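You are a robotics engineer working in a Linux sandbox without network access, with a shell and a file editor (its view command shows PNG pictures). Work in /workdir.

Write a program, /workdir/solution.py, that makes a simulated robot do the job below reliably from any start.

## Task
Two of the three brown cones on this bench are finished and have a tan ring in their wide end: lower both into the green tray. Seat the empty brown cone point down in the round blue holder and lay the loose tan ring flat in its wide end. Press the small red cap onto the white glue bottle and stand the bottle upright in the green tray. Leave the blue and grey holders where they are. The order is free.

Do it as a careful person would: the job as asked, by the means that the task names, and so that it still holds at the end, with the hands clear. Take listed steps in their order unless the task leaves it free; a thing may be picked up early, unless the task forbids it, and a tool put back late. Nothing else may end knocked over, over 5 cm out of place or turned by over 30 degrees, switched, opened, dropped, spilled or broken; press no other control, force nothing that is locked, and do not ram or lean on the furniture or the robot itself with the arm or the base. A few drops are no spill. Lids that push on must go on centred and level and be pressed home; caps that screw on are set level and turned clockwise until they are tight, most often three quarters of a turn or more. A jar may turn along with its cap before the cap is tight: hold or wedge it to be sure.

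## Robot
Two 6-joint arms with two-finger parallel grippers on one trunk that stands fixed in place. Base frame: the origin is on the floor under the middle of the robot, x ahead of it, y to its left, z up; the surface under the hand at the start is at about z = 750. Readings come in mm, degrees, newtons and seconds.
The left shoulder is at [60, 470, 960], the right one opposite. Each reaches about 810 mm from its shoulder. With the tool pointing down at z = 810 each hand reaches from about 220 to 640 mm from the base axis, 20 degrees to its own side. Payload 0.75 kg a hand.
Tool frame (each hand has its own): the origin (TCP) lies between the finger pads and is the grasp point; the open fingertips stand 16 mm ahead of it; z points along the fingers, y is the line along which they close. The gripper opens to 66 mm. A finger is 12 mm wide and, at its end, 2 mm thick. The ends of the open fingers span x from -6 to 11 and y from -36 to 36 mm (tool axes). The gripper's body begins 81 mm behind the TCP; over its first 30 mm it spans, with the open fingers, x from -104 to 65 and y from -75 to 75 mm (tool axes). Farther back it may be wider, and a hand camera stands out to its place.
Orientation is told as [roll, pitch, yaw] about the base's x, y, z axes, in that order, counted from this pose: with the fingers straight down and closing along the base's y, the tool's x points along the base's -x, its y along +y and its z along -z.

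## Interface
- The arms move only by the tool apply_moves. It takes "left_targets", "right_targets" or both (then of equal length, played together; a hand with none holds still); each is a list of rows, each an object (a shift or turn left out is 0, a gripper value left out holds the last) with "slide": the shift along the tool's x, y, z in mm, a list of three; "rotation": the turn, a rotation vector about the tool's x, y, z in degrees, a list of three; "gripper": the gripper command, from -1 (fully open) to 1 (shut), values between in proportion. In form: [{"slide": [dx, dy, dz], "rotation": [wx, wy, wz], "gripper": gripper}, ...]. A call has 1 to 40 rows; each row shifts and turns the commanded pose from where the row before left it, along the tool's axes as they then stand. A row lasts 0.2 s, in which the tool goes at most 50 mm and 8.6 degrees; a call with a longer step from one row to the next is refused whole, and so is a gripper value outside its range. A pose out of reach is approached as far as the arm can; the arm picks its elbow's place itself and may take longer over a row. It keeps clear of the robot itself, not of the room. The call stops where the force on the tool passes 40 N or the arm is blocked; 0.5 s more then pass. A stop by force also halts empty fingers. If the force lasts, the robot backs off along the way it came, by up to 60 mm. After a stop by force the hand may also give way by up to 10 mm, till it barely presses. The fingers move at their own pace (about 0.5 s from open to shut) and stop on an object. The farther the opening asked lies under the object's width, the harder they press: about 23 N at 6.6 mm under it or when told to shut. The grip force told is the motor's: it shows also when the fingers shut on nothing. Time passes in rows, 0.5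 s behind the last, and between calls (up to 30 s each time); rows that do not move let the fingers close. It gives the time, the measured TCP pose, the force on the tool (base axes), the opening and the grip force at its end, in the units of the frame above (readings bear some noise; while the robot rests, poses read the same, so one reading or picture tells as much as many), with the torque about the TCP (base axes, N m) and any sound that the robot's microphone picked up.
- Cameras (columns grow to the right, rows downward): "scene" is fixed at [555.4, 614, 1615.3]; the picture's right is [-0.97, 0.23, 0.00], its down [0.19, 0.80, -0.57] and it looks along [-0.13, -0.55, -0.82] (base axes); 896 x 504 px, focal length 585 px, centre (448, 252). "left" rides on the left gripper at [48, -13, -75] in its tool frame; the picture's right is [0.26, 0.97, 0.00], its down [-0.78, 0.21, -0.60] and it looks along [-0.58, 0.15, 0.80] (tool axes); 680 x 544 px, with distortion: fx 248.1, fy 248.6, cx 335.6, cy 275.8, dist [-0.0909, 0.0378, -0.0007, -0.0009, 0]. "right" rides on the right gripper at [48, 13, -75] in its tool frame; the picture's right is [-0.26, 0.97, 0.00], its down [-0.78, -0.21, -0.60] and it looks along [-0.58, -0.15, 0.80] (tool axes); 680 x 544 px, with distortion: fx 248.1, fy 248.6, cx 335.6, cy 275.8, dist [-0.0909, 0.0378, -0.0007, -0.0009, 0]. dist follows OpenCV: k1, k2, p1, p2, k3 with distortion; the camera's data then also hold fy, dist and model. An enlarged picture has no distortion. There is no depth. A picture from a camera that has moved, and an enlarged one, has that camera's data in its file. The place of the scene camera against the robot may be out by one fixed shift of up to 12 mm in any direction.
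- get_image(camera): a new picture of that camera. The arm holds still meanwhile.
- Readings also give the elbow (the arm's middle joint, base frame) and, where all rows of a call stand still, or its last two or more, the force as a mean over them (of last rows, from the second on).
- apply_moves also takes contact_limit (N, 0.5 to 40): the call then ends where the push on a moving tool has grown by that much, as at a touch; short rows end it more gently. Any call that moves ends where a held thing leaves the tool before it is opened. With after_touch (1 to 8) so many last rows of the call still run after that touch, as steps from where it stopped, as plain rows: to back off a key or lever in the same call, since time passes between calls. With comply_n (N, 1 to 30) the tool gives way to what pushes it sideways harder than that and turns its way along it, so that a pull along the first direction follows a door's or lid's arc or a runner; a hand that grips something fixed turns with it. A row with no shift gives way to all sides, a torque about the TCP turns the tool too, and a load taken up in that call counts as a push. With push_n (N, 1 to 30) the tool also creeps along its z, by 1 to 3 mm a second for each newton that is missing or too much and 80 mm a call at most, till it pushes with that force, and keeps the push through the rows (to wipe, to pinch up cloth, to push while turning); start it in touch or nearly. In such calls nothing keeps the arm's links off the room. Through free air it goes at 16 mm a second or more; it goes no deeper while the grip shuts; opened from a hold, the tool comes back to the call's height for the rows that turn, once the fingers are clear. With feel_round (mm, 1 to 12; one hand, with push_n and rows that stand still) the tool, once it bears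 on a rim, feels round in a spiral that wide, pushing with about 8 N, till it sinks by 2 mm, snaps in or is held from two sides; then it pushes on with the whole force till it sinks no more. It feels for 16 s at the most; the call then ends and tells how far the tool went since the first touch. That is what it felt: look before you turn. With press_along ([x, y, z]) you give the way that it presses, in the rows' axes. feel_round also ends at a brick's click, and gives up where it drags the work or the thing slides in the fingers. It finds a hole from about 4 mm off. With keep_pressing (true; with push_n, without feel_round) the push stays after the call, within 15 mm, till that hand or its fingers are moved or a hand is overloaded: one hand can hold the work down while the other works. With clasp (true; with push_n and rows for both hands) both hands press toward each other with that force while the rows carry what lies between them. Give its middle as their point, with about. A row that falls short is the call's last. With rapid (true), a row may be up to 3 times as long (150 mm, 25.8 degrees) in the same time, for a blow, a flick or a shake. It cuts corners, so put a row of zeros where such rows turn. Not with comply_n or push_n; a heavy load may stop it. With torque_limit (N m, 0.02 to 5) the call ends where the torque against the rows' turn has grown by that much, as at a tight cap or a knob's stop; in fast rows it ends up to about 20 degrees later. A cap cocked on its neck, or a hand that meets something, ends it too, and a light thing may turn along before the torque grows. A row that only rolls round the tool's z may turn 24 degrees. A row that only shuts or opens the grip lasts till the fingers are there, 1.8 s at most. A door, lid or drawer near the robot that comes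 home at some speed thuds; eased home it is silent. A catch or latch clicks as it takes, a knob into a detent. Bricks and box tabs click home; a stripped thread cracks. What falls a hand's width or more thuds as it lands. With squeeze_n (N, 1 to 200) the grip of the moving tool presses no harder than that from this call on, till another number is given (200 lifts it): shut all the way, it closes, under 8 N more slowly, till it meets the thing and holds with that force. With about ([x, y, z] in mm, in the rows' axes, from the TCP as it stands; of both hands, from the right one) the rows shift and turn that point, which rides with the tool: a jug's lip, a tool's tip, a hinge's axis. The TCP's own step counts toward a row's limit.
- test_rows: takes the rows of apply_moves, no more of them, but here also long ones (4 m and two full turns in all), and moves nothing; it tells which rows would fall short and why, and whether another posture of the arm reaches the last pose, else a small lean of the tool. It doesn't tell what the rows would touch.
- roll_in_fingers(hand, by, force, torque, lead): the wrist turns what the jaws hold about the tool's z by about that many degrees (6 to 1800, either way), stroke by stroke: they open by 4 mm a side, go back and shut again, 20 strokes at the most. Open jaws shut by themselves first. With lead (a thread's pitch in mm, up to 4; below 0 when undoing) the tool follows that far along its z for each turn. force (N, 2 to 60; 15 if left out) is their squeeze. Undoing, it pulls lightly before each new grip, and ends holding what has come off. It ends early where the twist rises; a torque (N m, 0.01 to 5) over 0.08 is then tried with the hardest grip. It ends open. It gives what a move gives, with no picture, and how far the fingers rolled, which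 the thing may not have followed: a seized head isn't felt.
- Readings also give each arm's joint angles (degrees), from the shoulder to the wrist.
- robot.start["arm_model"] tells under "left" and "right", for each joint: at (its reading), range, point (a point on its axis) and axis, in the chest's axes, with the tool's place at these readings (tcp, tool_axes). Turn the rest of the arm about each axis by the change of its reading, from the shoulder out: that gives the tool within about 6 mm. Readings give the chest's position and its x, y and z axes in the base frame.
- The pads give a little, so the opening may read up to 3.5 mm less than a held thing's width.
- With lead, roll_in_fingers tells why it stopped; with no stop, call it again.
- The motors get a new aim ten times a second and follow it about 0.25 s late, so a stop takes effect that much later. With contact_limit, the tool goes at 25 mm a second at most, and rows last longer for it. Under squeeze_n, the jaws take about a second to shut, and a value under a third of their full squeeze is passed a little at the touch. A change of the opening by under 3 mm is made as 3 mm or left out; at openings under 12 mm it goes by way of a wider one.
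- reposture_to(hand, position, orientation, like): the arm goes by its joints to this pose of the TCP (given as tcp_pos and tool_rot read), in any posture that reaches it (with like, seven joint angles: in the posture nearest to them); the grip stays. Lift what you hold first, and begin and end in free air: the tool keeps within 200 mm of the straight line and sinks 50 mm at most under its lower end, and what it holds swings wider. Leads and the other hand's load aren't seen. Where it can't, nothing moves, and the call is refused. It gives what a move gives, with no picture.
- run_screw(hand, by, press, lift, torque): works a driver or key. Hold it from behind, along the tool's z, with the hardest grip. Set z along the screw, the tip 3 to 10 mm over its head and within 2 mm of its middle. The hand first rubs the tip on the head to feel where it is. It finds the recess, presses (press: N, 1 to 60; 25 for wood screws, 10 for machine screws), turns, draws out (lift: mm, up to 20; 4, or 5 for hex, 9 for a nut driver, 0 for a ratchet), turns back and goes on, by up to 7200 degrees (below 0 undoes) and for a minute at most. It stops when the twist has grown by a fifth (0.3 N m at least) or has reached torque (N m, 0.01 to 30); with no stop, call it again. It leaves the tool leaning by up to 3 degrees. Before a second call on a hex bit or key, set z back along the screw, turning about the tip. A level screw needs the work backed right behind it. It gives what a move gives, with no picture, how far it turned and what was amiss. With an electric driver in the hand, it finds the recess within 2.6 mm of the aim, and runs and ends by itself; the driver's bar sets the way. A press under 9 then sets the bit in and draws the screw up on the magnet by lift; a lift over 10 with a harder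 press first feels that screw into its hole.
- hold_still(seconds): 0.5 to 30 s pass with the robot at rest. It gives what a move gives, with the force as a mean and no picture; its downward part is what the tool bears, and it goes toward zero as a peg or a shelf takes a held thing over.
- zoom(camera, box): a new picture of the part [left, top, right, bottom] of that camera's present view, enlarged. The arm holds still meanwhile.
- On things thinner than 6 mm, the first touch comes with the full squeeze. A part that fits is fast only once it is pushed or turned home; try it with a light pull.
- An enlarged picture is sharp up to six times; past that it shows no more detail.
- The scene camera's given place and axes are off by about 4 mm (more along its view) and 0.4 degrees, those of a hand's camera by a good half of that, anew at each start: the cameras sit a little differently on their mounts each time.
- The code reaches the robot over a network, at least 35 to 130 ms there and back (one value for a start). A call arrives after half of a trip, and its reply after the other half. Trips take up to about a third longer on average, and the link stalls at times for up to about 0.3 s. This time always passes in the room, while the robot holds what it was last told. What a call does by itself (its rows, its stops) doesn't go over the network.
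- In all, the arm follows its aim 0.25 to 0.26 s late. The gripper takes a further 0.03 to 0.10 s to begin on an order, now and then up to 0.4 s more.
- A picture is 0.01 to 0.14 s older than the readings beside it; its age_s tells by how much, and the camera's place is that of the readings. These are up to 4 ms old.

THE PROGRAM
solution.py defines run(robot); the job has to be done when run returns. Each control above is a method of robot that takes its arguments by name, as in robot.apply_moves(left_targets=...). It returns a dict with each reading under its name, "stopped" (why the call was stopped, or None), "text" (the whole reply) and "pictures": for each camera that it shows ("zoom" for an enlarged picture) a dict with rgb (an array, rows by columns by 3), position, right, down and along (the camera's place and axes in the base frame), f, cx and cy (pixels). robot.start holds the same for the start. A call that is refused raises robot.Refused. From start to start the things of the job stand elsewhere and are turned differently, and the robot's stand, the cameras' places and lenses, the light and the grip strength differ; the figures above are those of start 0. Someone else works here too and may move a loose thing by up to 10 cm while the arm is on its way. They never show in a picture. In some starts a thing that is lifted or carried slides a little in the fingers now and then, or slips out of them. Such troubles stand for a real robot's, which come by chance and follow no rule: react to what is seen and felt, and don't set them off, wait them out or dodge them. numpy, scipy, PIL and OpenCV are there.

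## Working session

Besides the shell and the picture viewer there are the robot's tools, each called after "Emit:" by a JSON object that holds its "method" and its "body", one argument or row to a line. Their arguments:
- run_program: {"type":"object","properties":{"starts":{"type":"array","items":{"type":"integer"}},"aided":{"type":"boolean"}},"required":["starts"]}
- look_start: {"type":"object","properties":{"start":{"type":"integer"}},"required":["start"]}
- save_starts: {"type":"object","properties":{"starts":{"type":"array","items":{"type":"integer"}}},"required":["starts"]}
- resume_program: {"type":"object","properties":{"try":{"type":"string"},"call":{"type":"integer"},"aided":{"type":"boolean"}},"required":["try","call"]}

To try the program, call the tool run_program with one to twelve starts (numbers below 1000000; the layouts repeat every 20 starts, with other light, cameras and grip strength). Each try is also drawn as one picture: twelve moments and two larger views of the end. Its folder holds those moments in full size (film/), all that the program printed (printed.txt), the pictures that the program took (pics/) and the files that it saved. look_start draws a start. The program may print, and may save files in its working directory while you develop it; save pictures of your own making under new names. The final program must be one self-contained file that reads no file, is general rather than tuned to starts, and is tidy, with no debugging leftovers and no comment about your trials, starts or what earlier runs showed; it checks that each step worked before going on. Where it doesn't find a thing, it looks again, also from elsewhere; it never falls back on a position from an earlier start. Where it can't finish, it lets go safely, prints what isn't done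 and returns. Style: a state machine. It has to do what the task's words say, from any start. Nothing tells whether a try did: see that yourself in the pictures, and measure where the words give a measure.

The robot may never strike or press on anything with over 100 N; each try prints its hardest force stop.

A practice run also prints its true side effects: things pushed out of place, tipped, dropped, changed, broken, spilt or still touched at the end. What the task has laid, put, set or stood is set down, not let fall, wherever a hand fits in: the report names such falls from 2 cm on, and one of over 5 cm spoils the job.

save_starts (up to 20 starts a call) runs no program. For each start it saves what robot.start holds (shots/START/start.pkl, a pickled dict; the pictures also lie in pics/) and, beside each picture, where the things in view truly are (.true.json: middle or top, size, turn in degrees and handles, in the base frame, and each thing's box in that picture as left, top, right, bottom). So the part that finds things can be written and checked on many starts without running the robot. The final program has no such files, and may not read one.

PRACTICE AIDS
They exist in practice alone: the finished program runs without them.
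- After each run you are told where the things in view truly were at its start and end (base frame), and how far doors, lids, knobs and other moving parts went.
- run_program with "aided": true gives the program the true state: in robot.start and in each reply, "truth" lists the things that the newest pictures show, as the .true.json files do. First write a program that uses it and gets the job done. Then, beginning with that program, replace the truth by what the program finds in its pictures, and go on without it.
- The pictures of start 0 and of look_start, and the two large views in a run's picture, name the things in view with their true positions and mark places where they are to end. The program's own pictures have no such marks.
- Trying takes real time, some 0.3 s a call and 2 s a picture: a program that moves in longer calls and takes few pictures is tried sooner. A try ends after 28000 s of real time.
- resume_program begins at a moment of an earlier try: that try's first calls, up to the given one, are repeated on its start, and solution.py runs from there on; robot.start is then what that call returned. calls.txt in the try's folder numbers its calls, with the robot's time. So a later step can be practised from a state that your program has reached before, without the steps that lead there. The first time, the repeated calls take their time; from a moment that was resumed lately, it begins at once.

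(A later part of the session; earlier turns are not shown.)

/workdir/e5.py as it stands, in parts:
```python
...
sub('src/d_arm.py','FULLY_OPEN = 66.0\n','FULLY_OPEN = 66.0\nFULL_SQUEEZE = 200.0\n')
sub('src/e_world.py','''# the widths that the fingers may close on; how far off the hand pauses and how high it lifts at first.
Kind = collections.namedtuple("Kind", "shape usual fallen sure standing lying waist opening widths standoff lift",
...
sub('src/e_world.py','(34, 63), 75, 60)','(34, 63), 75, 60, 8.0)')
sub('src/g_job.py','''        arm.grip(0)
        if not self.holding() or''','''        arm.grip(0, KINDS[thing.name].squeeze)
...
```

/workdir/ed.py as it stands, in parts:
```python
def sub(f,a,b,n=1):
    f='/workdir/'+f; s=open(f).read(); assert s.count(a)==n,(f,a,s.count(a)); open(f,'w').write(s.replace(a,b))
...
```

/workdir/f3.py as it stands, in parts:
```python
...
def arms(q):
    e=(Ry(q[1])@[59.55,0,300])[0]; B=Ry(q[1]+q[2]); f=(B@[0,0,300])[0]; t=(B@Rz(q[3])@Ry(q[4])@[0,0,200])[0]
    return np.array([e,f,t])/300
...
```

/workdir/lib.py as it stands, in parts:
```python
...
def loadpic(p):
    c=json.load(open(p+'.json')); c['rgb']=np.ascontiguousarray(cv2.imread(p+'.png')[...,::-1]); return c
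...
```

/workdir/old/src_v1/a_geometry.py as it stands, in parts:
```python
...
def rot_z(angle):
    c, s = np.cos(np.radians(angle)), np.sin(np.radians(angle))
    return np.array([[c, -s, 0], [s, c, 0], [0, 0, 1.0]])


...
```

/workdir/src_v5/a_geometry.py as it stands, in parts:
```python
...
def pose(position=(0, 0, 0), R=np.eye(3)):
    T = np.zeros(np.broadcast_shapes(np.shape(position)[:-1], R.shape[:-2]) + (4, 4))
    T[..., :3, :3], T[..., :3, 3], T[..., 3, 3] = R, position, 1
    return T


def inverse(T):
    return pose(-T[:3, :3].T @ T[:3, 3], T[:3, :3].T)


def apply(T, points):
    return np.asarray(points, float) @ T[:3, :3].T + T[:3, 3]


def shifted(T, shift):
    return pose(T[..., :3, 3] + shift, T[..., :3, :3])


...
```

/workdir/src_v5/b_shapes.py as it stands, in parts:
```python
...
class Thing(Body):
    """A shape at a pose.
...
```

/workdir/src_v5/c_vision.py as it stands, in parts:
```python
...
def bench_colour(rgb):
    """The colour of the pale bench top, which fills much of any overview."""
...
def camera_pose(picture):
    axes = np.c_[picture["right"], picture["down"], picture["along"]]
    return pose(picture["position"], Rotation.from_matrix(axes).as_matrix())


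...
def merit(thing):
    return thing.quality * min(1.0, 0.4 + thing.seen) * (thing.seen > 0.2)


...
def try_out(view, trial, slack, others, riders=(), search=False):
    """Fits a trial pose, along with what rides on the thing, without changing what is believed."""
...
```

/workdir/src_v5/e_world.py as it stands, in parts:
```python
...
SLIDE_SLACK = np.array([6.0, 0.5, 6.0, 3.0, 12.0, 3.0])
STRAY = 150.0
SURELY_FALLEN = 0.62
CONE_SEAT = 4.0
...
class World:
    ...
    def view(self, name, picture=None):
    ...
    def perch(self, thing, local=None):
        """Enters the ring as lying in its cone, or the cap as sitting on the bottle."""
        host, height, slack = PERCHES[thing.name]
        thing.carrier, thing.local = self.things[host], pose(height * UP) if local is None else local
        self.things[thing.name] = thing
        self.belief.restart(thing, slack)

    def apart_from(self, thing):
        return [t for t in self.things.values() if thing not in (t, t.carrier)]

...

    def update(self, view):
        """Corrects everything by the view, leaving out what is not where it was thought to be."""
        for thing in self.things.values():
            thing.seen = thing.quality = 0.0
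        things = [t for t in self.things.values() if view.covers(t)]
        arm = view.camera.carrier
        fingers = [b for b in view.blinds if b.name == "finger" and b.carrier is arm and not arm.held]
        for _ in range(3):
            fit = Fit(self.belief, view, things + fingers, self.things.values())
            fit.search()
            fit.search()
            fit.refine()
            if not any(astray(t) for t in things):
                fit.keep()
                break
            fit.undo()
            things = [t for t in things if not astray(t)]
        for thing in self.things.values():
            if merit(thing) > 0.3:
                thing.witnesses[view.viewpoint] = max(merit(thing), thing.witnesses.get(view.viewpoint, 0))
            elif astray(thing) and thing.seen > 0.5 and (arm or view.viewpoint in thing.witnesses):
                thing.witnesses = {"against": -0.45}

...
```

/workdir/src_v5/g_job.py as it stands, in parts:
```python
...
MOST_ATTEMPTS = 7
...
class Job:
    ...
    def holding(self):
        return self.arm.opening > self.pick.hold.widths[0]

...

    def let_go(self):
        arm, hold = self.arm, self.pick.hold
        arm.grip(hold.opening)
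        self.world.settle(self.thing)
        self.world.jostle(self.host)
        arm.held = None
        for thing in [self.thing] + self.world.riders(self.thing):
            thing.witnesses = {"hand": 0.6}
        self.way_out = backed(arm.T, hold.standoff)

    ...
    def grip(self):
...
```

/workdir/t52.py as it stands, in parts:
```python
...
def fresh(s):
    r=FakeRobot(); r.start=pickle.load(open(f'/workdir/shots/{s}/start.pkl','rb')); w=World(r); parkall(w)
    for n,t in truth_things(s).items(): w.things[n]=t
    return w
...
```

View /workdir/m130.png

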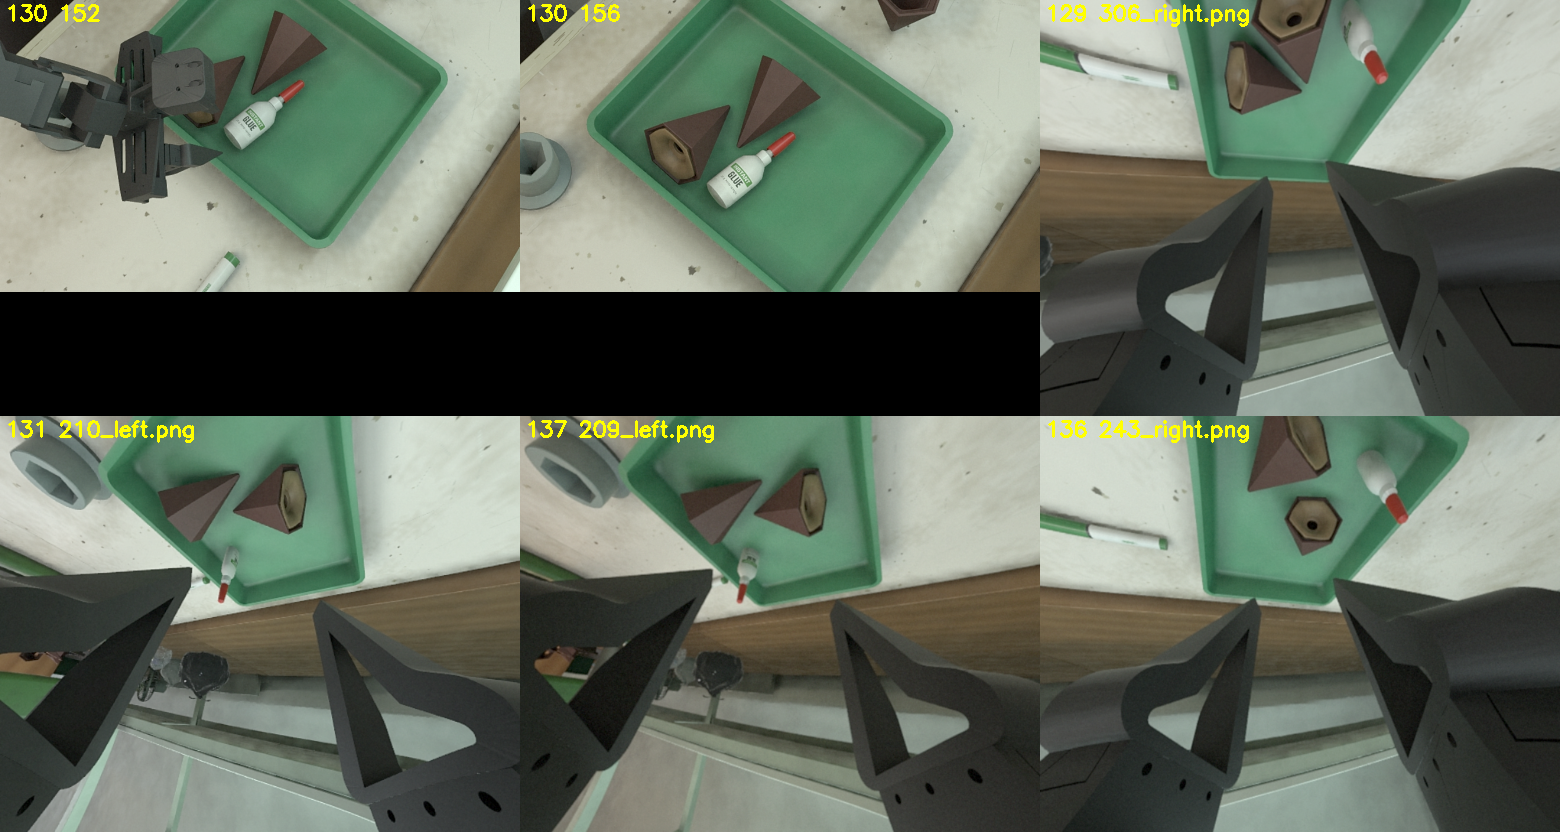

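```bash
cd /workdir && cat > solution.py <<'E'
import numpy as np
def run(robot):
    def tell(tag, r=None):
        p = robot.get_image(camera="right")
        b = [x for x in p.get("truth", []) if x["name"]=="glue bottle"]
        print(tag, r["t"], r["right_tcp_pos"], r["right_opening"], [(x["centre"], x.get("tilt")) for x in b])
    def mv(rows): return robot.apply_moves(right_targets=rows)
    g = 1 - 2 * 42 / 66
    tell("open", mv([{"gripper": g}, {}]))
    for k in range(3):
        tell("shut", mv([{"gripper": 1}, {}]))
        tell("open", mv([{"gripper": g}, {}]))
E
```

```text
(no output)
```

Emit:
{"method": "resume_program", "body": {
  "try": "047_start130",
  "call": 121,
  "aided": true
}}

```text
start 130: the program ran to its end; ended at 229 s after 14 calls; force stops 0; side effects: none; picture: runs/049_start130/film.png
truly, at the start (base frame, mm): finished cone middle [355.0, 164.0, 804.0], turned -90.0 degrees; green packing tray middle [570.0, 14.0, 775.0], turned -90.0 degrees; finished cone middle [400.0, -176.0, 804.0], turned -90.0 degrees; brown cone middle [598.0, 223.0, 799.0], turned 106.0 degrees; blue cone holder top [355.0, 164.0, 755.0], turned -90.0 degrees; tan ring middle [425.0, 358.0, 758.0], turned 122.0 degrees; glue bottle middle [346.0, -66.0, 804.0], turned -72.0 degrees; green packing tray top [570.0, 14.0, 754.0], turned -90.0 degrees; cone holder middle [400.0, -176.0, 776.0], turned -90.0 degrees; glue bottle cap middle [350.0, 70.0, 767.0], turned -90.0 degrees; cone holder middle [355.0, 164.0, 776.0], turned -90.0 degrees
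truly, at the end (base frame, mm): finished cone middle [550.0, 34.0, 772.0], turned 29.0 degrees; green packing tray middle [570.0, 14.0, 775.0], turned -90.0 degrees; finished cone middle [510.0, -28.0, 772.0], turned 149.0 degrees; brown cone middle [598.0, 223.0, 799.0], turned 106.0 degrees; tan ring middle [425.0, 358.0, 758.0], turned 122.0 degrees; glue bottle middle [608.0, -65.0, 808.0], turned -15.0 degrees; green packing tray top [570.0, 14.0, 754.0], turned -90.0 degrees; glue bottle cap middle [608.0, -65.0, 849.0], turned -34.0 degrees; marker pen middle [650.0, -236.0, 759.0], turned -90.0 degrees; cone holder middle [400.0, -176.0, 776.0], turned -90.0 degrees; cone holder middle [354.0, 165.0, 776.0], turned -90.0 degrees
open 221.8 [599.7, -63.7, 829.2] 41.5 [([600.0, -58.0, 809.0], 2)]
shut 223.1 [599.2, -63.0, 829.5] 14.4 [([609.0, -65.0, 808.0], 1)]
open 224.3 [600.3, -64.3, 829.4] 42.4 [([608.0, -64.0, 808.0], 0)]
shut 225.6 [600.3, -63.7, 829.8] 14.3 [([609.0, -66.0, 808.0], 2)]
open 226.9 [600.4, -63.6, 830.0] 42.2 [([608.0, -65.0, 808.0], 0)]
shut 228.1 [600.2, -63.4, 830.1] 14.3 [([609.0, -66.0, 808.0], 1)]
open 229.4 [600.0, -62.8, 830.4] 42.2 [([608.0, -65.0, 808.0], 0)]
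```

```bash
cd /workdir && cp clean_v5.py solution.py; sed -n '/^def try_out/,/^def detect/p;/^def merit/,/^$/p;/^def astray/,/^$/p' src/c_vision.py
```

```text
def merit(thing):
    return thing.quality * min(1.0, 0.4 + thing.seen) * (thing.seen > 0.2)

def astray(thing):
    return thing.seen > 0.15 and thing.quality < POOR_FIT

def try_out(view, trial, slack, others, riders=(), search=False):
    """Fits a trial pose, along with what rides on the thing, without changing what is believed."""
    belief = Belief()
    belief.restart(trial, slack)
    copies = [Thing(rider.name, rider.shape, rider.local, trial) for rider in riders]
    fit = Fit(belief, view, [trial] + copies, others)
    if search:
        fit.search()
    fit.refine((6, 4, 3))
    return trial


def grounded(view, thing, others):
    """Whether the view shows bench or tray around the thing, as opposed to the room beyond."""
    points = loop(thing.shape.radius + 12, BENCH_Z) + thing.middle * [1, 1, 0]
    uv, inside = view.project(points)
    inside &= ~view.hidden(points, others + view.blinds + [thing])
    ground = np.maximum(*(sample(view.likeness(colour), uv) for colour in ("bench", "green")))
    return inside.sum() < 6 or ground[inside].mean() > 0.45


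def detect(view, thing, riders, others, rests, low, high):
```

```bash
cd /workdir && python - <<'E'
from ed import *
f='src/e_world.py'
sub(f,'''STRAY = 150.0
''','''CLING_SLACK = np.full(6, 2.0)
STRAY = 150.0
''')
sub(f,'''    def update(self, view):''','''    def clings(self, view, thing, way):
        """Whether the held thing has gone along with one of the fingers, which have each opened by this way."""
        others, riders = self.apart_from(thing), self.riders(thing)
        trials = (Thing(thing.name, thing.shape, shifted(thing.local, [0, y, 0]), thing.carrier) for y in (0, way, -way))
        still, *along = (merit(try_out(view, trial, CLING_SLACK, others, riders)) for trial in trials)
        return max(along) > max(still + 0.2, 0.5)

    def update(self, view):''')
f='src/g_job.py'
sub(f,'''    def let_go(self):
        arm, hold = self.arm, self.pick.hold
        arm.grip(hold.opening)
''','''    def open_fingers(self):
        """A thing light enough to cling to one finger is gripped and let go anew if it is seen to."""
        arm, world = self.arm, self.world
        width, may_cling = arm.opening, self.holding() and self.thing.shape in (CAP, BOTTLE)
        arm.grip(self.pick.hold.opening)
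        for _ in range(MOST_ATTEMPTS if may_cling else 0):
            if not world.clings(world.view(arm.side), self.thing, (arm.opening - width) / 2):
                break
            print(f"the {self.thing.name} clings to a finger")
            arm.grip(0)
            arm.grip(self.pick.hold.opening)

    def let_go(self):
        arm, hold = self.arm, self.pick.hold
        self.open_fingers()
''')
E
cat > t64.py <<'E'
from t52 import *
w=fresh(10); a=w.arms['right']; b=w.things['bottle']; cap=w.things['cap']
fs=sorted(glob.glob('/workdir/runs/049_start130/pics/*_right.png')); print([f.split('/')[-1] for f in fs])
w.white['right']=bench_colour(loadpic('/workdir/runs/047_start130/pics/000_right')['rgb'])
for n,p in (('first cone',[550,234,754]),('second cone',[510,328,754])): w.things[n].local=pose(p)
def at(f,o):
    pic=loadpic(f[:-4]); a.T=camera_pose(pic)@inverse(a.mount); a.opening=o; return w.view('right',pic)
fs=fs[-7:]; v=at(fs[1],14.4); w.perch(cap); b.carrier=a; best=None
for dx in (-6,0,6):
  for dz in (-8,0,8):
    t=Thing('bottle',BOTTLE,shifted(inverse(a.T)@pose(R=rot_z(-15)),[0,0,0]),a); t.local=shifted(t.local,np.array([4+dx,0,12+dz])-apply(t.local,67.5*UP))
    try_out(v,t,np.array([6,3,6,5,5,5.]),[],[cap],True)
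    if best is None or merit(t)>merit(best): best=t
b.local=best.local; print('held',merit(best))
for f in fs[0::2]+['/workdir/runs/047_start130/pics/151_right.png']:
    v=at(f,42); print(f[-13:],[round(merit(try_out(v,Thing('bottle',BOTTLE,shifted(b.local,[0,y,0]),a),CLING_SLACK,w.apart_from(b),[cap])),2) for y in (0,13.7,-13.7)],w.clings(v,b,13.7))
E
python t64.py; python build.py; awk 'length>120' solution.py
```

```text
['152_right.png', '154_right.png', '156_right.png', '158_right.png', '160_right.png', '162_right.png', '164_right.png']
held 0.8683618667251949
152_right.png [0.17, 0.75, 0.13] True
156_right.png [0.87, 0.15, 0.17] False
160_right.png [0.87, 0.13, 0.14] False
164_right.png [0.86, 0.18, 0.16] False
151_right.png [0.13, 0.79, 0.24] True
2105 lines
        trials = (Thing(thing.name, thing.shape, shifted(thing.local, [0, y, 0]), thing.carrier) for y in (0, way, -way))
```

```bash
cd /workdir && python - <<'E'
from ed import *
sub('src/e_world.py','''        """Whether the held thing has gone along with one of the fingers, which have each opened by this way."""
        others, riders = self.apart_from(thing), self.riders(thing)
        trials = (Thing(thing.name, thing.shape, shifted(thing.local, [0, y, 0]), thing.carrier) for y in (0, way, -way))
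''','''        """Whether the held thing has gone along with one of the fingers, which have each opened this far."""
        others, riders, arm = self.apart_from(thing), self.riders(thing), thing.carrier
        trials = (Thing(thing.name, thing.shape, shifted(thing.local, [0, y, 0]), arm) for y in (0, way, -way))
''')
E
python t64.py | tail -2; python build.py; awk 'length>120' solution.py; python unused.py; cp solution.py clean_v6.py; rm -rf src_v6; cp -r src src_v6; diff clean_v5.py clean_v6.py
```

```text
164_right.png [0.86, 0.18, 0.16] False
151_right.png [0.13, 0.79, 0.24] True
2105 lines
['_']
1039a1040
> CLING_SLACK = np.full(6, 2.0)
1269a1271,1277
>     def clings(self, view, thing, way):
>         """Whether the held thing has gone along with one of the fingers, which have each opened this far."""
>         others, riders, arm = self.apart_from(thing), self.riders(thing), thing.carrier
>         trials = (Thing(thing.name, thing.shape, shifted(thing.local, [0, y, 0]), arm) for y in (0, way, -way))
>         still, *along = (merit(try_out(view, trial, CLING_SLACK, others, riders)) for trial in trials)
>         return max(along) > max(still + 0.2, 0.5)
> 
1843a1852,1863
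>     def open_fingers(self):
>         """A thing light enough to cling to one finger is gripped and let go anew if it is seen to."""
>         arm, world = self.arm, self.world
>         width, may_cling = arm.opening, self.holding() and self.thing.shape in (CAP, BOTTLE)
>         arm.grip(self.pick.hold.opening)
>         for _ in range(MOST_ATTEMPTS if may_cling else 0):
>             if not world.clings(world.view(arm.side), self.thing, (arm.opening - width) / 2):
>                 break
>             print(f"the {self.thing.name} clings to a finger")
>             arm.grip(0)
>             arm.grip(self.pick.hold.opening)
> 
1846c1866
<         arm.grip(hold.opening)
---
>         self.open_fingers()
```

Emit:
{"method": "run_program", "body": {
  "starts": [130,140,141,142,143,144,145,146,147,148,149,150]
}}

```text
start 130: the program ran to its end; ended at 347 s after 200 calls; force stops 0; side effects: none; picture: runs/050_start130/film.png
truly, at the start (base frame, mm): finished cone middle [355.0, 164.0, 804.0], turned -90.0 degrees; green packing tray middle [570.0, 14.0, 775.0], turned -90.0 degrees; finished cone middle [400.0, -176.0, 804.0], turned -90.0 degrees; brown cone middle [598.0, 223.0, 799.0], turned 106.0 degrees; blue cone holder top [355.0, 164.0, 755.0], turned -90.0 degrees; tan ring middle [425.0, 358.0, 758.0], turned 122.0 degrees; glue bottle middle [346.0, -66.0, 804.0], turned -72.0 degrees; green packing tray top [570.0, 14.0, 754.0], turned -90.0 degrees; cone holder middle [400.0, -176.0, 776.0], turned -90.0 degrees; glue bottle cap middle [350.0, 70.0, 767.0], turned -90.0 degrees; cone holder middle [355.0, 164.0, 776.0], turned -90.0 degrees
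truly, at the end (base frame, mm): finished cone middle [546.0, 37.0, 772.0], turned 27.0 degrees; green packing tray middle [570.0, 14.0, 775.0], turned -90.0 degrees; finished cone middle [511.0, -27.0, 772.0], turned 148.0 degrees; brown cone middle [354.0, 164.0, 804.0], turned 30.0 degrees; blue cone holder top [354.0, 164.0, 755.0], turned -90.0 degrees; tan ring middle [354.0, 163.0, 845.0], turned 90.0 degrees; glue bottle middle [610.0, -68.0, 808.0], turned -7.0 degrees; green packing tray top [570.0, 14.0, 754.0], turned -90.0 degrees; cone holder middle [354.0, 164.0, 776.0], turned -90.0 degrees; cone holder middle [400.0, -176.0, 776.0], turned -90.0 degrees
approach: the ring has moved
The job is done.

start 140: the program ran to its end; ended at 341 s after 206 calls; force stops 0; side effects: none; picture: runs/050_start140/film.png
truly, at the start (base frame, mm): finished cone middle [405.0, 243.0, 804.0], turned -90.0 degrees; green packing tray middle [620.0, 93.0, 775.0], turned -90.0 degrees; finished cone middle [450.0, -97.0, 804.0], turned -90.0 degrees; brown cone middle [636.0, 342.0, 799.0], turned -152.0 degrees; blue cone holder top [405.0, 243.0, 755.0], turned -90.0 degrees; tan ring middle [374.0, 381.0, 758.0], turned -14.0 degrees; glue bottle middle [395.0, -4.0, 804.0], turned 101.0 degrees; green packing tray top [620.0, 93.0, 754.0], turned -90.0 degrees; cone holder middle [450.0, -97.0, 776.0], turned -90.0 degrees; glue bottle cap middle [400.0, -180.0, 767.0], turned -90.0 degrees; cone holder middle [405.0, 243.0, 776.0], turned -90.0 degrees
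truly, at the end (base frame, mm): finished cone middle [606.0, 113.0, 772.0], turned -6.0 degrees; green packing tray middle [620.0, 93.0, 775.0], turned -90.0 degrees; finished cone middle [547.0, 167.0, 772.0], turned 161.0 degrees; brown cone middle [405.0, 241.0, 804.0], turned 150.0 degrees; blue cone holder top [405.0, 241.0, 755.0], turned -90.0 degrees; tan ring middle [405.0, 242.0, 848.0], turned -40.0 degrees; glue bottle middle [517.0, 54.0, 808.0], turned 137.0 degrees; green packing tray top [620.0, 93.0, 754.0], turned -90.0 degrees; cone holder middle [405.0, 241.0, 776.0], turned -90.0 degrees; cone holder middle [449.0, -95.0, 776.0], turned -90.0 degrees; glue bottle cap middle [517.0, 54.0, 849.0], turned -70.0 degrees
lower: the first cone has moved
The job is done.

start 141: the program ran to its end; ended at 351 s after 209 calls; force stops 0; side effects: none; picture: runs/050_start141/film.png
truly, at the start (base frame, mm): finished cone middle [355.0, 148.0, 804.0], turned -90.0 degrees; green packing tray middle [570.0, -2.0, 775.0], turned -90.0 degrees; finished cone middle [400.0, -192.0, 804.0], turned -90.0 degrees; brown cone middle [610.0, 248.0, 799.0], turned 164.0 degrees; blue cone holder top [355.0, 148.0, 755.0], turned -90.0 degrees; tan ring middle [399.0, 305.0, 758.0], turned -82.0 degrees; glue bottle middle [335.0, -43.0, 804.0], turned 91.0 degrees; green packing tray top [570.0, -2.0, 754.0], turned -90.0 degrees; cone holder middle [400.0, -192.0, 776.0], turned -90.0 degrees; glue bottle cap middle [350.0, 70.0, 767.0], turned -90.0 degrees; cone holder middle [355.0, 148.0, 776.0], turned -90.0 degrees; marker pen middle [650.0, -252.0, 759.0], turned -90.0 degrees
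truly, at the end (base frame, mm): finished cone middle [548.0, 17.0, 772.0], turned 27.0 degrees; green packing tray middle [570.0, -2.0, 775.0], turned -90.0 degrees; finished cone middle [507.0, -46.0, 772.0], turned 149.0 degrees; brown cone middle [356.0, 147.0, 804.0], turned 90.0 degrees; blue cone holder top [356.0, 147.0, 755.0], turned -90.0 degrees; tan ring middle [356.0, 146.0, 845.0], turned -90.0 degrees; glue bottle middle [610.0, -81.0, 808.0], turned 42.0 degrees; green packing tray top [570.0, -2.0, 754.0], turned -90.0 degrees; cone holder middle [356.0, 147.0, 776.0], turned -90.0 degrees; cone holder middle [399.0, -192.0, 776.0], turned -90.0 degrees
truly, parts that move: drill quill slides from 0 (shut) to 46 (open) mm: -0 at the start, -0 to -0 on the way, -0 at the end; drill chuck turns from 0 (shut) to 360 (open) degrees: 0 at the start, 0 to 0 on the way, 0 at the end
approach: the ring has moved
The job is done.

start 142: the program ran to its end; ended at 374 s after 219 calls; force stops 0; side effects: none; picture: runs/050_start142/film.png
truly, at the start (base frame, mm): finished cone middle [375.0, 50.0, 804.0], turned -90.0 degrees; green packing tray middle [590.0, -100.0, 775.0], turned -90.0 degrees; finished cone middle [420.0, -290.0, 804.0], turned -90.0 degrees; brown cone middle [661.0, 100.0, 799.0], turned -93.0 degrees; blue cone holder top [375.0, 50.0, 755.0], turned -90.0 degrees; tan ring middle [419.0, 186.0, 758.0], turned -63.0 degrees; glue bottle middle [406.0, -74.0, 804.0], turned -22.0 degrees; green packing tray top [590.0, -100.0, 754.0], turned -90.0 degrees; cone holder middle [375.0, 50.0, 776.0], turned -90.0 degrees; glue bottle cap middle [400.0, -180.0, 767.0], turned -90.0 degrees; cone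 holder middle [420.0, -290.0, 776.0], turned -90.0 degrees
truly, at the end (base frame, mm): finished cone middle [581.0, -70.0, 772.0], turned 31.0 degrees; green packing tray middle [590.0, -100.0, 775.0], turned -90.0 degrees; finished cone middle [513.0, -135.0, 772.0], turned -138.0 degrees; brown cone middle [375.0, 49.0, 804.0], turned -150.0 degrees; blue cone holder top [375.0, 49.0, 755.0], turned -90.0 degrees; tan ring middle [375.0, 49.0, 845.0], turned -30.0 degrees; glue bottle middle [610.0, -179.0, 808.0], turned -1.0 degrees; cone holder middle [418.0, -290.0, 776.0], turned -90.0 degrees; cone holder middle [375.0, 49.0, 776.0], turned -90.0 degrees
The job is done.

start 143: the program ran to its end; ended at 360 s after 207 calls; force stops 0; side effects: none; picture: runs/050_start143/film.png
truly, at the start (base frame, mm): finished cone middle [405.0, 16.0, 804.0], turned -90.0 degrees; green packing tray middle [620.0, -134.0, 775.0], turned -90.0 degrees; finished cone middle [450.0, -324.0, 804.0], turned -90.0 degrees; brown cone middle [497.0, 139.0, 799.0], turned -68.0 degrees; blue cone holder top [405.0, 16.0, 755.0], turned -90.0 degrees; tan ring middle [384.0, 232.0, 758.0], turned 37.0 degrees; glue bottle middle [400.0, -219.0, 804.0], turned -179.0 degrees; green packing tray top [620.0, -134.0, 754.0], turned -90.0 degrees; cone holder middle [405.0, 16.0, 776.0], turned -90.0 degrees; glue bottle cap middle [400.0, -80.0, 767.0], turned -90.0 degrees; cone holder middle [450.0, -324.0, 776.0], turned -90.0 degrees
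truly, at the end (base frame, mm): finished cone middle [613.0, -107.0, 772.0], turned 16.0 degrees; green packing tray middle [620.0, -134.0, 775.0], turned -90.0 degrees; finished cone middle [566.0, -185.0, 772.0], turned 16.0 degrees; brown cone middle [405.0, 14.0, 804.0], turned -150.0 degrees; blue cone holder top [405.0, 14.0, 755.0], turned -90.0 degrees; tan ring middle [405.0, 13.0, 845.0], turned -150.0 degrees; glue bottle middle [520.0, -74.0, 808.0], turned -62.0 degrees; green packing tray top [620.0, -134.0, 754.0], turned -90.0 degrees; cone holder middle [450.0, -325.0, 776.0], turned -90.0 degrees; glue bottle cap middle [520.0, -74.0, 849.0], turned 23.0 degrees; cone holder middle [405.0, 14.0, 776.0], turned -90.0 degrees
The job is done.

start 144: the program ran to its end; ended at 329 s after 196 calls; force stops 0; side effects: none; picture: runs/050_start144/film.png
truly, at the start (base frame, mm): finished cone middle [405.0, -87.0, 804.0], turned -90.0 degrees; green packing tray middle [649.0, -215.0, 775.0], turned 178.0 degrees; finished cone middle [450.0, -427.0, 804.0], turned -90.0 degrees; brown cone middle [568.0, 49.0, 799.0], turned -82.0 degrees; blue cone holder top [405.0, -87.0, 755.0], turned -90.0 degrees; tan ring middle [421.0, 118.0, 758.0], turned -143.0 degrees; glue bottle middle [400.0, -315.0, 804.0], turned -90.0 degrees; green packing tray top [649.0, -215.0, 754.0], turned 178.0 degrees; cone holder middle [405.0, -87.0, 776.0], turned -90.0 degrees; glue bottle cap middle [400.0, -180.0, 767.0], turned -90.0 degrees
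truly, at the end (base frame, mm): finished cone middle [654.0, -172.0, 772.0], turned 180.0 degrees; green packing tray middle [649.0, -215.0, 775.0], turned 178.0 degrees; finished cone middle [619.0, -287.0, 772.0], turned 32.0 degrees; brown cone middle [404.0, -88.0, 804.0], turned -150.0 degrees; blue cone holder top [404.0, -88.0, 755.0], turned -90.0 degrees; tan ring middle [404.0, -88.0, 845.0], turned 150.0 degrees; glue bottle middle [572.0, -113.0, 808.0], turned 75.0 degrees; green packing tray top [649.0, -215.0, 754.0], turned 178.0 degrees; cone holder middle [404.0, -88.0, 776.0], turned -90.0 degrees; cone holder middle [449.0, -426.0, 776.0], turned -90.0 degrees; glue bottle cap middle [572.0, -113.0, 849.0], turned 61.0 degrees
The job is done.

start 145: the program ran to its end; ended at 453 s after 246 calls; force stops 0; side effects: finished cone was dropped, not set down; picture: runs/050_start145/film.png
truly, at the start (base frame, mm): finished cone middle [405.0, 17.0, 804.0], turned -90.0 degrees; green packing tray middle [629.0, -96.0, 775.0], turned 91.0 degrees; finished cone middle [450.0, -323.0, 804.0], turned -90.0 degrees; brown cone middle [634.0, 114.0, 799.0], turned -46.0 degrees; blue cone holder top [405.0, 17.0, 755.0], turned -90.0 degrees; tan ring middle [444.0, 261.0, 758.0], turned 122.0 degrees; glue bottle middle [422.0, -131.0, 804.0], turned 122.0 degrees; green packing tray top [629.0, -96.0, 754.0], turned 91.0 degrees; cone holder middle [405.0, 17.0, 776.0], turned -90.0 degrees; glue bottle cap middle [400.0, -180.0, 767.0], turned -90.0 degrees; cone holder middle [450.0, -323.0, 776.0], turned -90.0 degrees
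truly, at the end (base frame, mm): finished cone middle [593.0, -41.0, 772.0], turned -128.0 degrees; green packing tray middle [629.0, -96.0, 775.0], turned 91.0 degrees; finished cone middle [572.0, -138.0, 772.0], turned -119.0 degrees; brown cone middle [405.0, 17.0, 804.0], turned -90.0 degrees; blue cone holder top [405.0, 17.0, 755.0], turned -90.0 degrees; tan ring middle [404.0, 17.0, 845.0], turned 30.0 degrees; glue bottle middle [689.0, -177.0, 808.0], turned 175.0 degrees; green packing tray top [629.0, -96.0, 754.0], turned 91.0 degrees; cone holder middle [450.0, -323.0, 776.0], turned -90.0 degrees; cone holder middle [405.0, 17.0, 776.0], turned -90.0 degrees
lower: the first cone has slid in the fingers
carry: stopped: stopped in row 25 (right hand): the held thing left the tool; the commanded pose is now the measured one
approach: the first cone has moved
The job is done.

start 146: the program ran to its end; ended at 342 s after 206 calls; force stops 0; side effects: none; picture: runs/050_start146/film.png
truly, at the start (base frame, mm): finished cone middle [405.0, 82.0, 804.0], turned -90.0 degrees; green packing tray middle [620.0, -53.0, 775.0], turned 93.0 degrees; finished cone middle [450.0, -258.0, 804.0], turned -90.0 degrees; brown cone middle [623.0, 177.0, 799.0], turned -112.0 degrees; blue cone holder top [405.0, 82.0, 755.0], turned -90.0 degrees; tan ring middle [422.0, 302.0, 758.0], turned 133.0 degrees; glue bottle middle [384.0, -118.0, 804.0], turned -94.0 degrees; green packing tray top [620.0, -53.0, 754.0], turned 93.0 degrees; cone holder middle [405.0, 82.0, 776.0], turned -90.0 degrees; glue bottle cap middle [400.0, -180.0, 767.0], turned -90.0 degrees; cone holder middle [450.0, -258.0, 776.0], turned -90.0 degrees
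truly, at the end (base frame, mm): finished cone middle [701.0, -85.0, 774.0], turned 123.0 degrees; green packing tray middle [620.0, -53.0, 775.0], turned 93.0 degrees; finished cone middle [579.0, -55.0, 772.0], turned 63.0 degrees; brown cone middle [405.0, 81.0, 804.0], turned -150.0 degrees; blue cone holder top [405.0, 81.0, 755.0], turned -90.0 degrees; tan ring middle [405.0, 81.0, 845.0], turned -150.0 degrees; glue bottle middle [522.0, -137.0, 808.0], turned 168.0 degrees; green packing tray top [620.0, -53.0, 754.0], turned 93.0 degrees; cone holder middle [405.0, 81.0, 776.0], turned -90.0 degrees; cone holder middle [449.0, -258.0, 776.0], turned -90.0 degrees; glue bottle cap middle [522.0, -137.0, 849.0], turned 157.0 degrees
lower: the first cone has slid in the fingers
The job is done.

start 147: the program ran to its end; ended at 314 s after 192 calls; force stops 0; side effects: none; picture: runs/050_start147/film.png
truly, at the start (base frame, mm): finished cone middle [405.0, 23.0, 804.0], turned -90.0 degrees; green packing tray middle [620.0, -127.0, 775.0], turned -90.0 degrees; finished cone middle [450.0, -317.0, 804.0], turned -90.0 degrees; brown cone middle [598.0, 111.0, 799.0], turned 97.0 degrees; blue cone holder top [405.0, 23.0, 755.0], turned -90.0 degrees; tan ring middle [481.0, 235.0, 758.0], turned -14.0 degrees; glue bottle middle [424.0, -154.0, 804.0], turned -108.0 degrees; green packing tray top [620.0, -127.0, 754.0], turned -90.0 degrees; cone holder middle [405.0, 23.0, 776.0], turned -90.0 degrees; glue bottle cap middle [400.0, -80.0, 767.0], turned -90.0 degrees; cone holder middle [450.0, -317.0, 776.0], turned -90.0 degrees
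truly, at the end (base frame, mm): finished cone middle [598.0, -96.0, 772.0], turned 44.0 degrees; green packing tray middle [620.0, -127.0, 775.0], turned -90.0 degrees; finished cone middle [600.0, -170.0, 772.0], turned -179.0 degrees; brown cone middle [404.0, 23.0, 804.0], turned 30.0 degrees; blue cone holder top [404.0, 23.0, 755.0], turned -90.0 degrees; tan ring middle [404.0, 22.0, 845.0], turned -30.0 degrees; glue bottle middle [519.0, -187.0, 808.0], turned -119.0 degrees; green packing tray top [620.0, -127.0, 754.0], turned -90.0 degrees; glue bottle cap middle [519.0, -187.0, 849.0], turned -42.0 degrees; cone holder middle [449.0, -317.0, 776.0], turned -90.0 degrees; cone holder middle [404.0, 23.0, 776.0], turned -90.0 degrees
The job is done.

start 148: the program ran to its end; ended at 629 s after 309 calls; force stops 0; side effects: cone on the floor; picture: runs/050_start148/film.png
truly, at the start (base frame, mm): finished cone middle [405.0, 85.0, 804.0], turned -90.0 degrees; green packing tray middle [620.0, -65.0, 775.0], turned -90.0 degrees; finished cone middle [450.0, -255.0, 804.0], turned -90.0 degrees; brown cone middle [620.0, 152.0, 799.0], turned 131.0 degrees; blue cone holder top [405.0, 85.0, 755.0], turned -90.0 degrees; tan ring middle [496.0, 321.0, 758.0], turned 116.0 degrees; glue bottle middle [392.0, -78.0, 804.0], turned -3.0 degrees; green packing tray top [620.0, -65.0, 754.0], turned -90.0 degrees; cone holder middle [405.0, 85.0, 776.0], turned -90.0 degrees; glue bottle cap middle [400.0, 20.0, 767.0], turned -90.0 degrees; cone holder middle [450.0, -255.0, 776.0], turned -90.0 degrees
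truly, at the end (base frame, mm): finished cone middle [586.0, -31.0, 772.0], turned 59.0 degrees; green packing tray middle [637.0, -76.0, 775.0], turned -88.0 degrees; finished cone middle [728.0, -139.0, 804.0], turned -131.0 degrees; brown cone middle [-261.0, 340.0, 49.0], turned 20.0 degrees; blue cone holder top [405.0, 85.0, 755.0], turned -90.0 degrees; tan ring middle [496.0, 321.0, 758.0], turned 116.0 degrees; glue bottle middle [556.0, -135.0, 808.0], turned 17.0 degrees; green packing tray top [637.0, -76.0, 754.0], turned -88.0 degrees; cone holder middle [449.0, -255.0, 776.0], turned -90.0 degrees; cone holder middle [405.0, 85.0, 776.0], turned -90.0 degrees; glue bottle cap middle [556.0, -135.0, 849.0], turned -104.0 degrees
truly, parts that move: drill chuck turns from 0 (shut) to 360 (open) degrees: 0 at the start, 0 to 0 on the way, 0 at the end; drill quill slides from 0 (shut) to 46 (open) mm: -0 at the start, -0 to -0 on the way, -0 at the end
carry: stopped: stopped in row 13 (right hand): the held thing left the tool; the commanded pose is now the measured one
carry: stopped: stopped in row 5 (left hand): the held thing left the tool; the commanded pose is now the measured one
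grip: the fingers have missed the second cone
Not done: the empty cone is not seated in the blue holder; the ring does not lie flat in its cone; the second cone fell into its place

start 149: the program ran to its end; ended at 316 s after 185 calls; force stops 0; side effects: none; picture: runs/050_start149/film.png
truly, at the start (base frame, mm): finished cone middle [405.0, 58.0, 804.0], turned -90.0 degrees; green packing tray middle [620.0, -92.0, 775.0], turned -90.0 degrees; finished cone middle [450.0, -282.0, 804.0], turned -90.0 degrees; brown cone middle [634.0, 95.0, 799.0], turned 172.0 degrees; blue cone holder top [405.0, 58.0, 755.0], turned -90.0 degrees; tan ring middle [515.0, 237.0, 758.0], turned 153.0 degrees; glue bottle middle [377.0, -29.0, 804.0], turned 74.0 degrees; green packing tray top [620.0, -92.0, 754.0], turned -90.0 degrees; glue bottle cap middle [400.0, -130.0, 767.0], turned -90.0 degrees; cone holder middle [405.0, 58.0, 776.0], turned -90.0 degrees; cone holder middle [450.0, -282.0, 776.0], turned -90.0 degrees
truly, at the end (base frame, mm): finished cone middle [553.0, -83.0, 772.0], turned 11.0 degrees; green packing tray middle [620.0, -92.0, 775.0], turned -90.0 degrees; finished cone middle [600.0, -114.0, 772.0], turned -178.0 degrees; brown cone middle [406.0, 57.0, 804.0], turned 150.0 degrees; blue cone holder top [406.0, 57.0, 755.0], turned -90.0 degrees; tan ring middle [406.0, 57.0, 845.0], turned 150.0 degrees; glue bottle middle [521.0, -33.0, 808.0], turned 38.0 degrees; green packing tray top [620.0, -92.0, 754.0], turned -90.0 degrees; cone holder middle [449.0, -282.0, 776.0], turned -90.0 degrees; cone holder middle [406.0, 57.0, 776.0], turned -90.0 degrees; glue bottle cap middle [521.0, -33.0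, 849.0], turned -108.0 degrees
The job is done.

start 150: the program ran to its end; ended at 359 s after 202 calls; force stops 0; side effects: none; picture: runs/050_start150/film.png
truly, at the start (base frame, mm): finished cone middle [355.0, 164.0, 804.0], turned -90.0 degrees; green packing tray middle [570.0, 14.0, 775.0], turned -90.0 degrees; finished cone middle [400.0, -176.0, 804.0], turned -90.0 degrees; brown cone middle [598.0, 223.0, 799.0], turned 106.0 degrees; blue cone holder top [355.0, 164.0, 755.0], turned -90.0 degrees; tan ring middle [425.0, 358.0, 758.0], turned 122.0 degrees; glue bottle middle [346.0, -66.0, 804.0], turned -73.0 degrees; green packing tray top [570.0, 14.0, 754.0], turned -90.0 degrees; cone holder middle [355.0, 164.0, 776.0], turned -90.0 degrees; cone holder middle [400.0, -176.0, 776.0], turned -90.0 degrees; glue bottle cap middle [350.0, 70.0, 767.0], turned -90.0 degrees; marker pen middle [650.0, -236.0, 759.0], turned -90.0 degrees
truly, at the end (base frame, mm): finished cone middle [548.0, 33.0, 772.0], turned 28.0 degrees; green packing tray middle [570.0, 14.0, 775.0], turned -90.0 degrees; finished cone middle [508.0, -30.0, 772.0], turned 149.0 degrees; brown cone middle [354.0, 163.0, 804.0], turned 30.0 degrees; blue cone holder top [354.0, 163.0, 755.0], turned -90.0 degrees; tan ring middle [354.0, 162.0, 845.0], turned 90.0 degrees; glue bottle middle [612.0, -65.0, 808.0], turned -20.0 degrees; green packing tray top [570.0, 14.0, 754.0], turned -90.0 degrees; cone holder middle [354.0, 163.0, 776.0], turned -90.0 degrees; cone holder middle [399.0, -176.0, 776.0], turned -90.0 degrees
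The job is done.
```

```bash
cd /workdir; python - <<'E'
import cv2,numpy as np,glob
def im(f,t,W=400,H=300):
    a=cv2.imread(f); a=(255*(a/255.)**0.7).astype(np.uint8); s=min(W/a.shape[1],H/a.shape[0]); a=cv2.resize(a,None,fx=s,fy=s,interpolation=cv2.INTER_AREA); o=np.zeros((H,W,3),np.uint8); o[:a.shape[0],:a.shape[1]]=a[:H,:W]; cv2.putText(o,t,(5,20),0,0.6,(0,255,255),2); return o
R='/workdir/runs/050_start'
fs=[f for f in sorted(glob.glob(R+'145/pics/*.png'))]
print([f.split('/')[-1][:-4] for f in fs])
z=[f for f in fs if 'zoom' in f or 'scene' in f][2:22]
ims=[im(f,f.split('/')[-1][:-4],320,180) for f in z]; ims+=[ims[0]*0]*(20-len(ims))
cv2.imwrite('/workdir/m145.png',np.vstack([np.hstack(ims[k:k+5]) for k in range(0,20,5)]))
fs=[f for f in sorted(glob.glob(R+'140/pics/*.png'))]; print([f.split('/')[-1][:-4] for f in fs])
l=[f for f in fs if 'left' in f][-12:]
ims=[im(f,f.split('/')[-1][:-4]) for f in l]
cv2.imwrite('/workdir/m140.png',np.vstack([np.hstack(ims[k:k+4]) for k in range(0,12,4)]))
E
```

```text
['000_left', '000_right', '000_scene', '007_scene', '010_left', '014_right', '015_zoom', '019_left', '027_right', '031_right', '037_right', '041_right', '042_zoom', '048_right', '049_zoom', '051_right', '052_zoom', '058_right', '059_zoom', '063_right', '064_zoom', '069_right', '076_right', '078_right', '082_right', '085_right', '086_zoom', '100_scene', '101_zoom', '103_right', '107_right', '109_right', '116_right', '120_right', '122_right', '130_right', '131_zoom', '144_right', '147_right', '154_left', '157_left', '159_left', '163_left', '164_zoom', '166_left', '169_left', '175_left', '181_left', '183_left', '188_left', '191_left', '192_zoom', '194_left', '202_left', '207_left', '212_right', '214_right', '217_right', '221_right', '222_zoom', '224_right', '225_zoom',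 '228_right', '229_zoom', '237_right', '240_right', '245_scene', '248_right', '250_right', '253_right', '256_right', '257_zoom', '260_right', '261_zoom', '264_right', '265_zoom', '268_right', '270_right', '271_zoom', '273_scene', '274_zoom', '276_right', '278_right', '281_left', '283_scene']
['000_left', '000_right', '000_scene', '006_scene', '009_left', '013_right', '021_left', '024_left', '029_left', '032_left', '033_zoom', '039_left', '040_zoom', '043_left', '044_zoom', '049_left', '057_right', '060_right', '066_right', '070_right', '071_zoom', '074_right', '078_right', '079_zoom', '095_right', '098_right', '102_right', '104_right', '107_right', '111_right', '112_zoom', '114_right', '115_zoom', '119_right', '120_zoom', '123_right', '126_right', '133_left', '136_left', '139_left', '142_left', '143_zoom', '146_left', '153_left', '159_left', '165_left', '167_left', '169_left', '173_left', '174_zoom', '176_left', '180_left', '189_left', '195_left', '197_left', '200_left', '204_left', '205_zoom', '209_left', '210_zoom', '214_left', '217_left', '218_zoom', '222_left', '223_zoom', '226_left', '227_zoom', '234_left', '238_left', '240_left', '242_scene']
```

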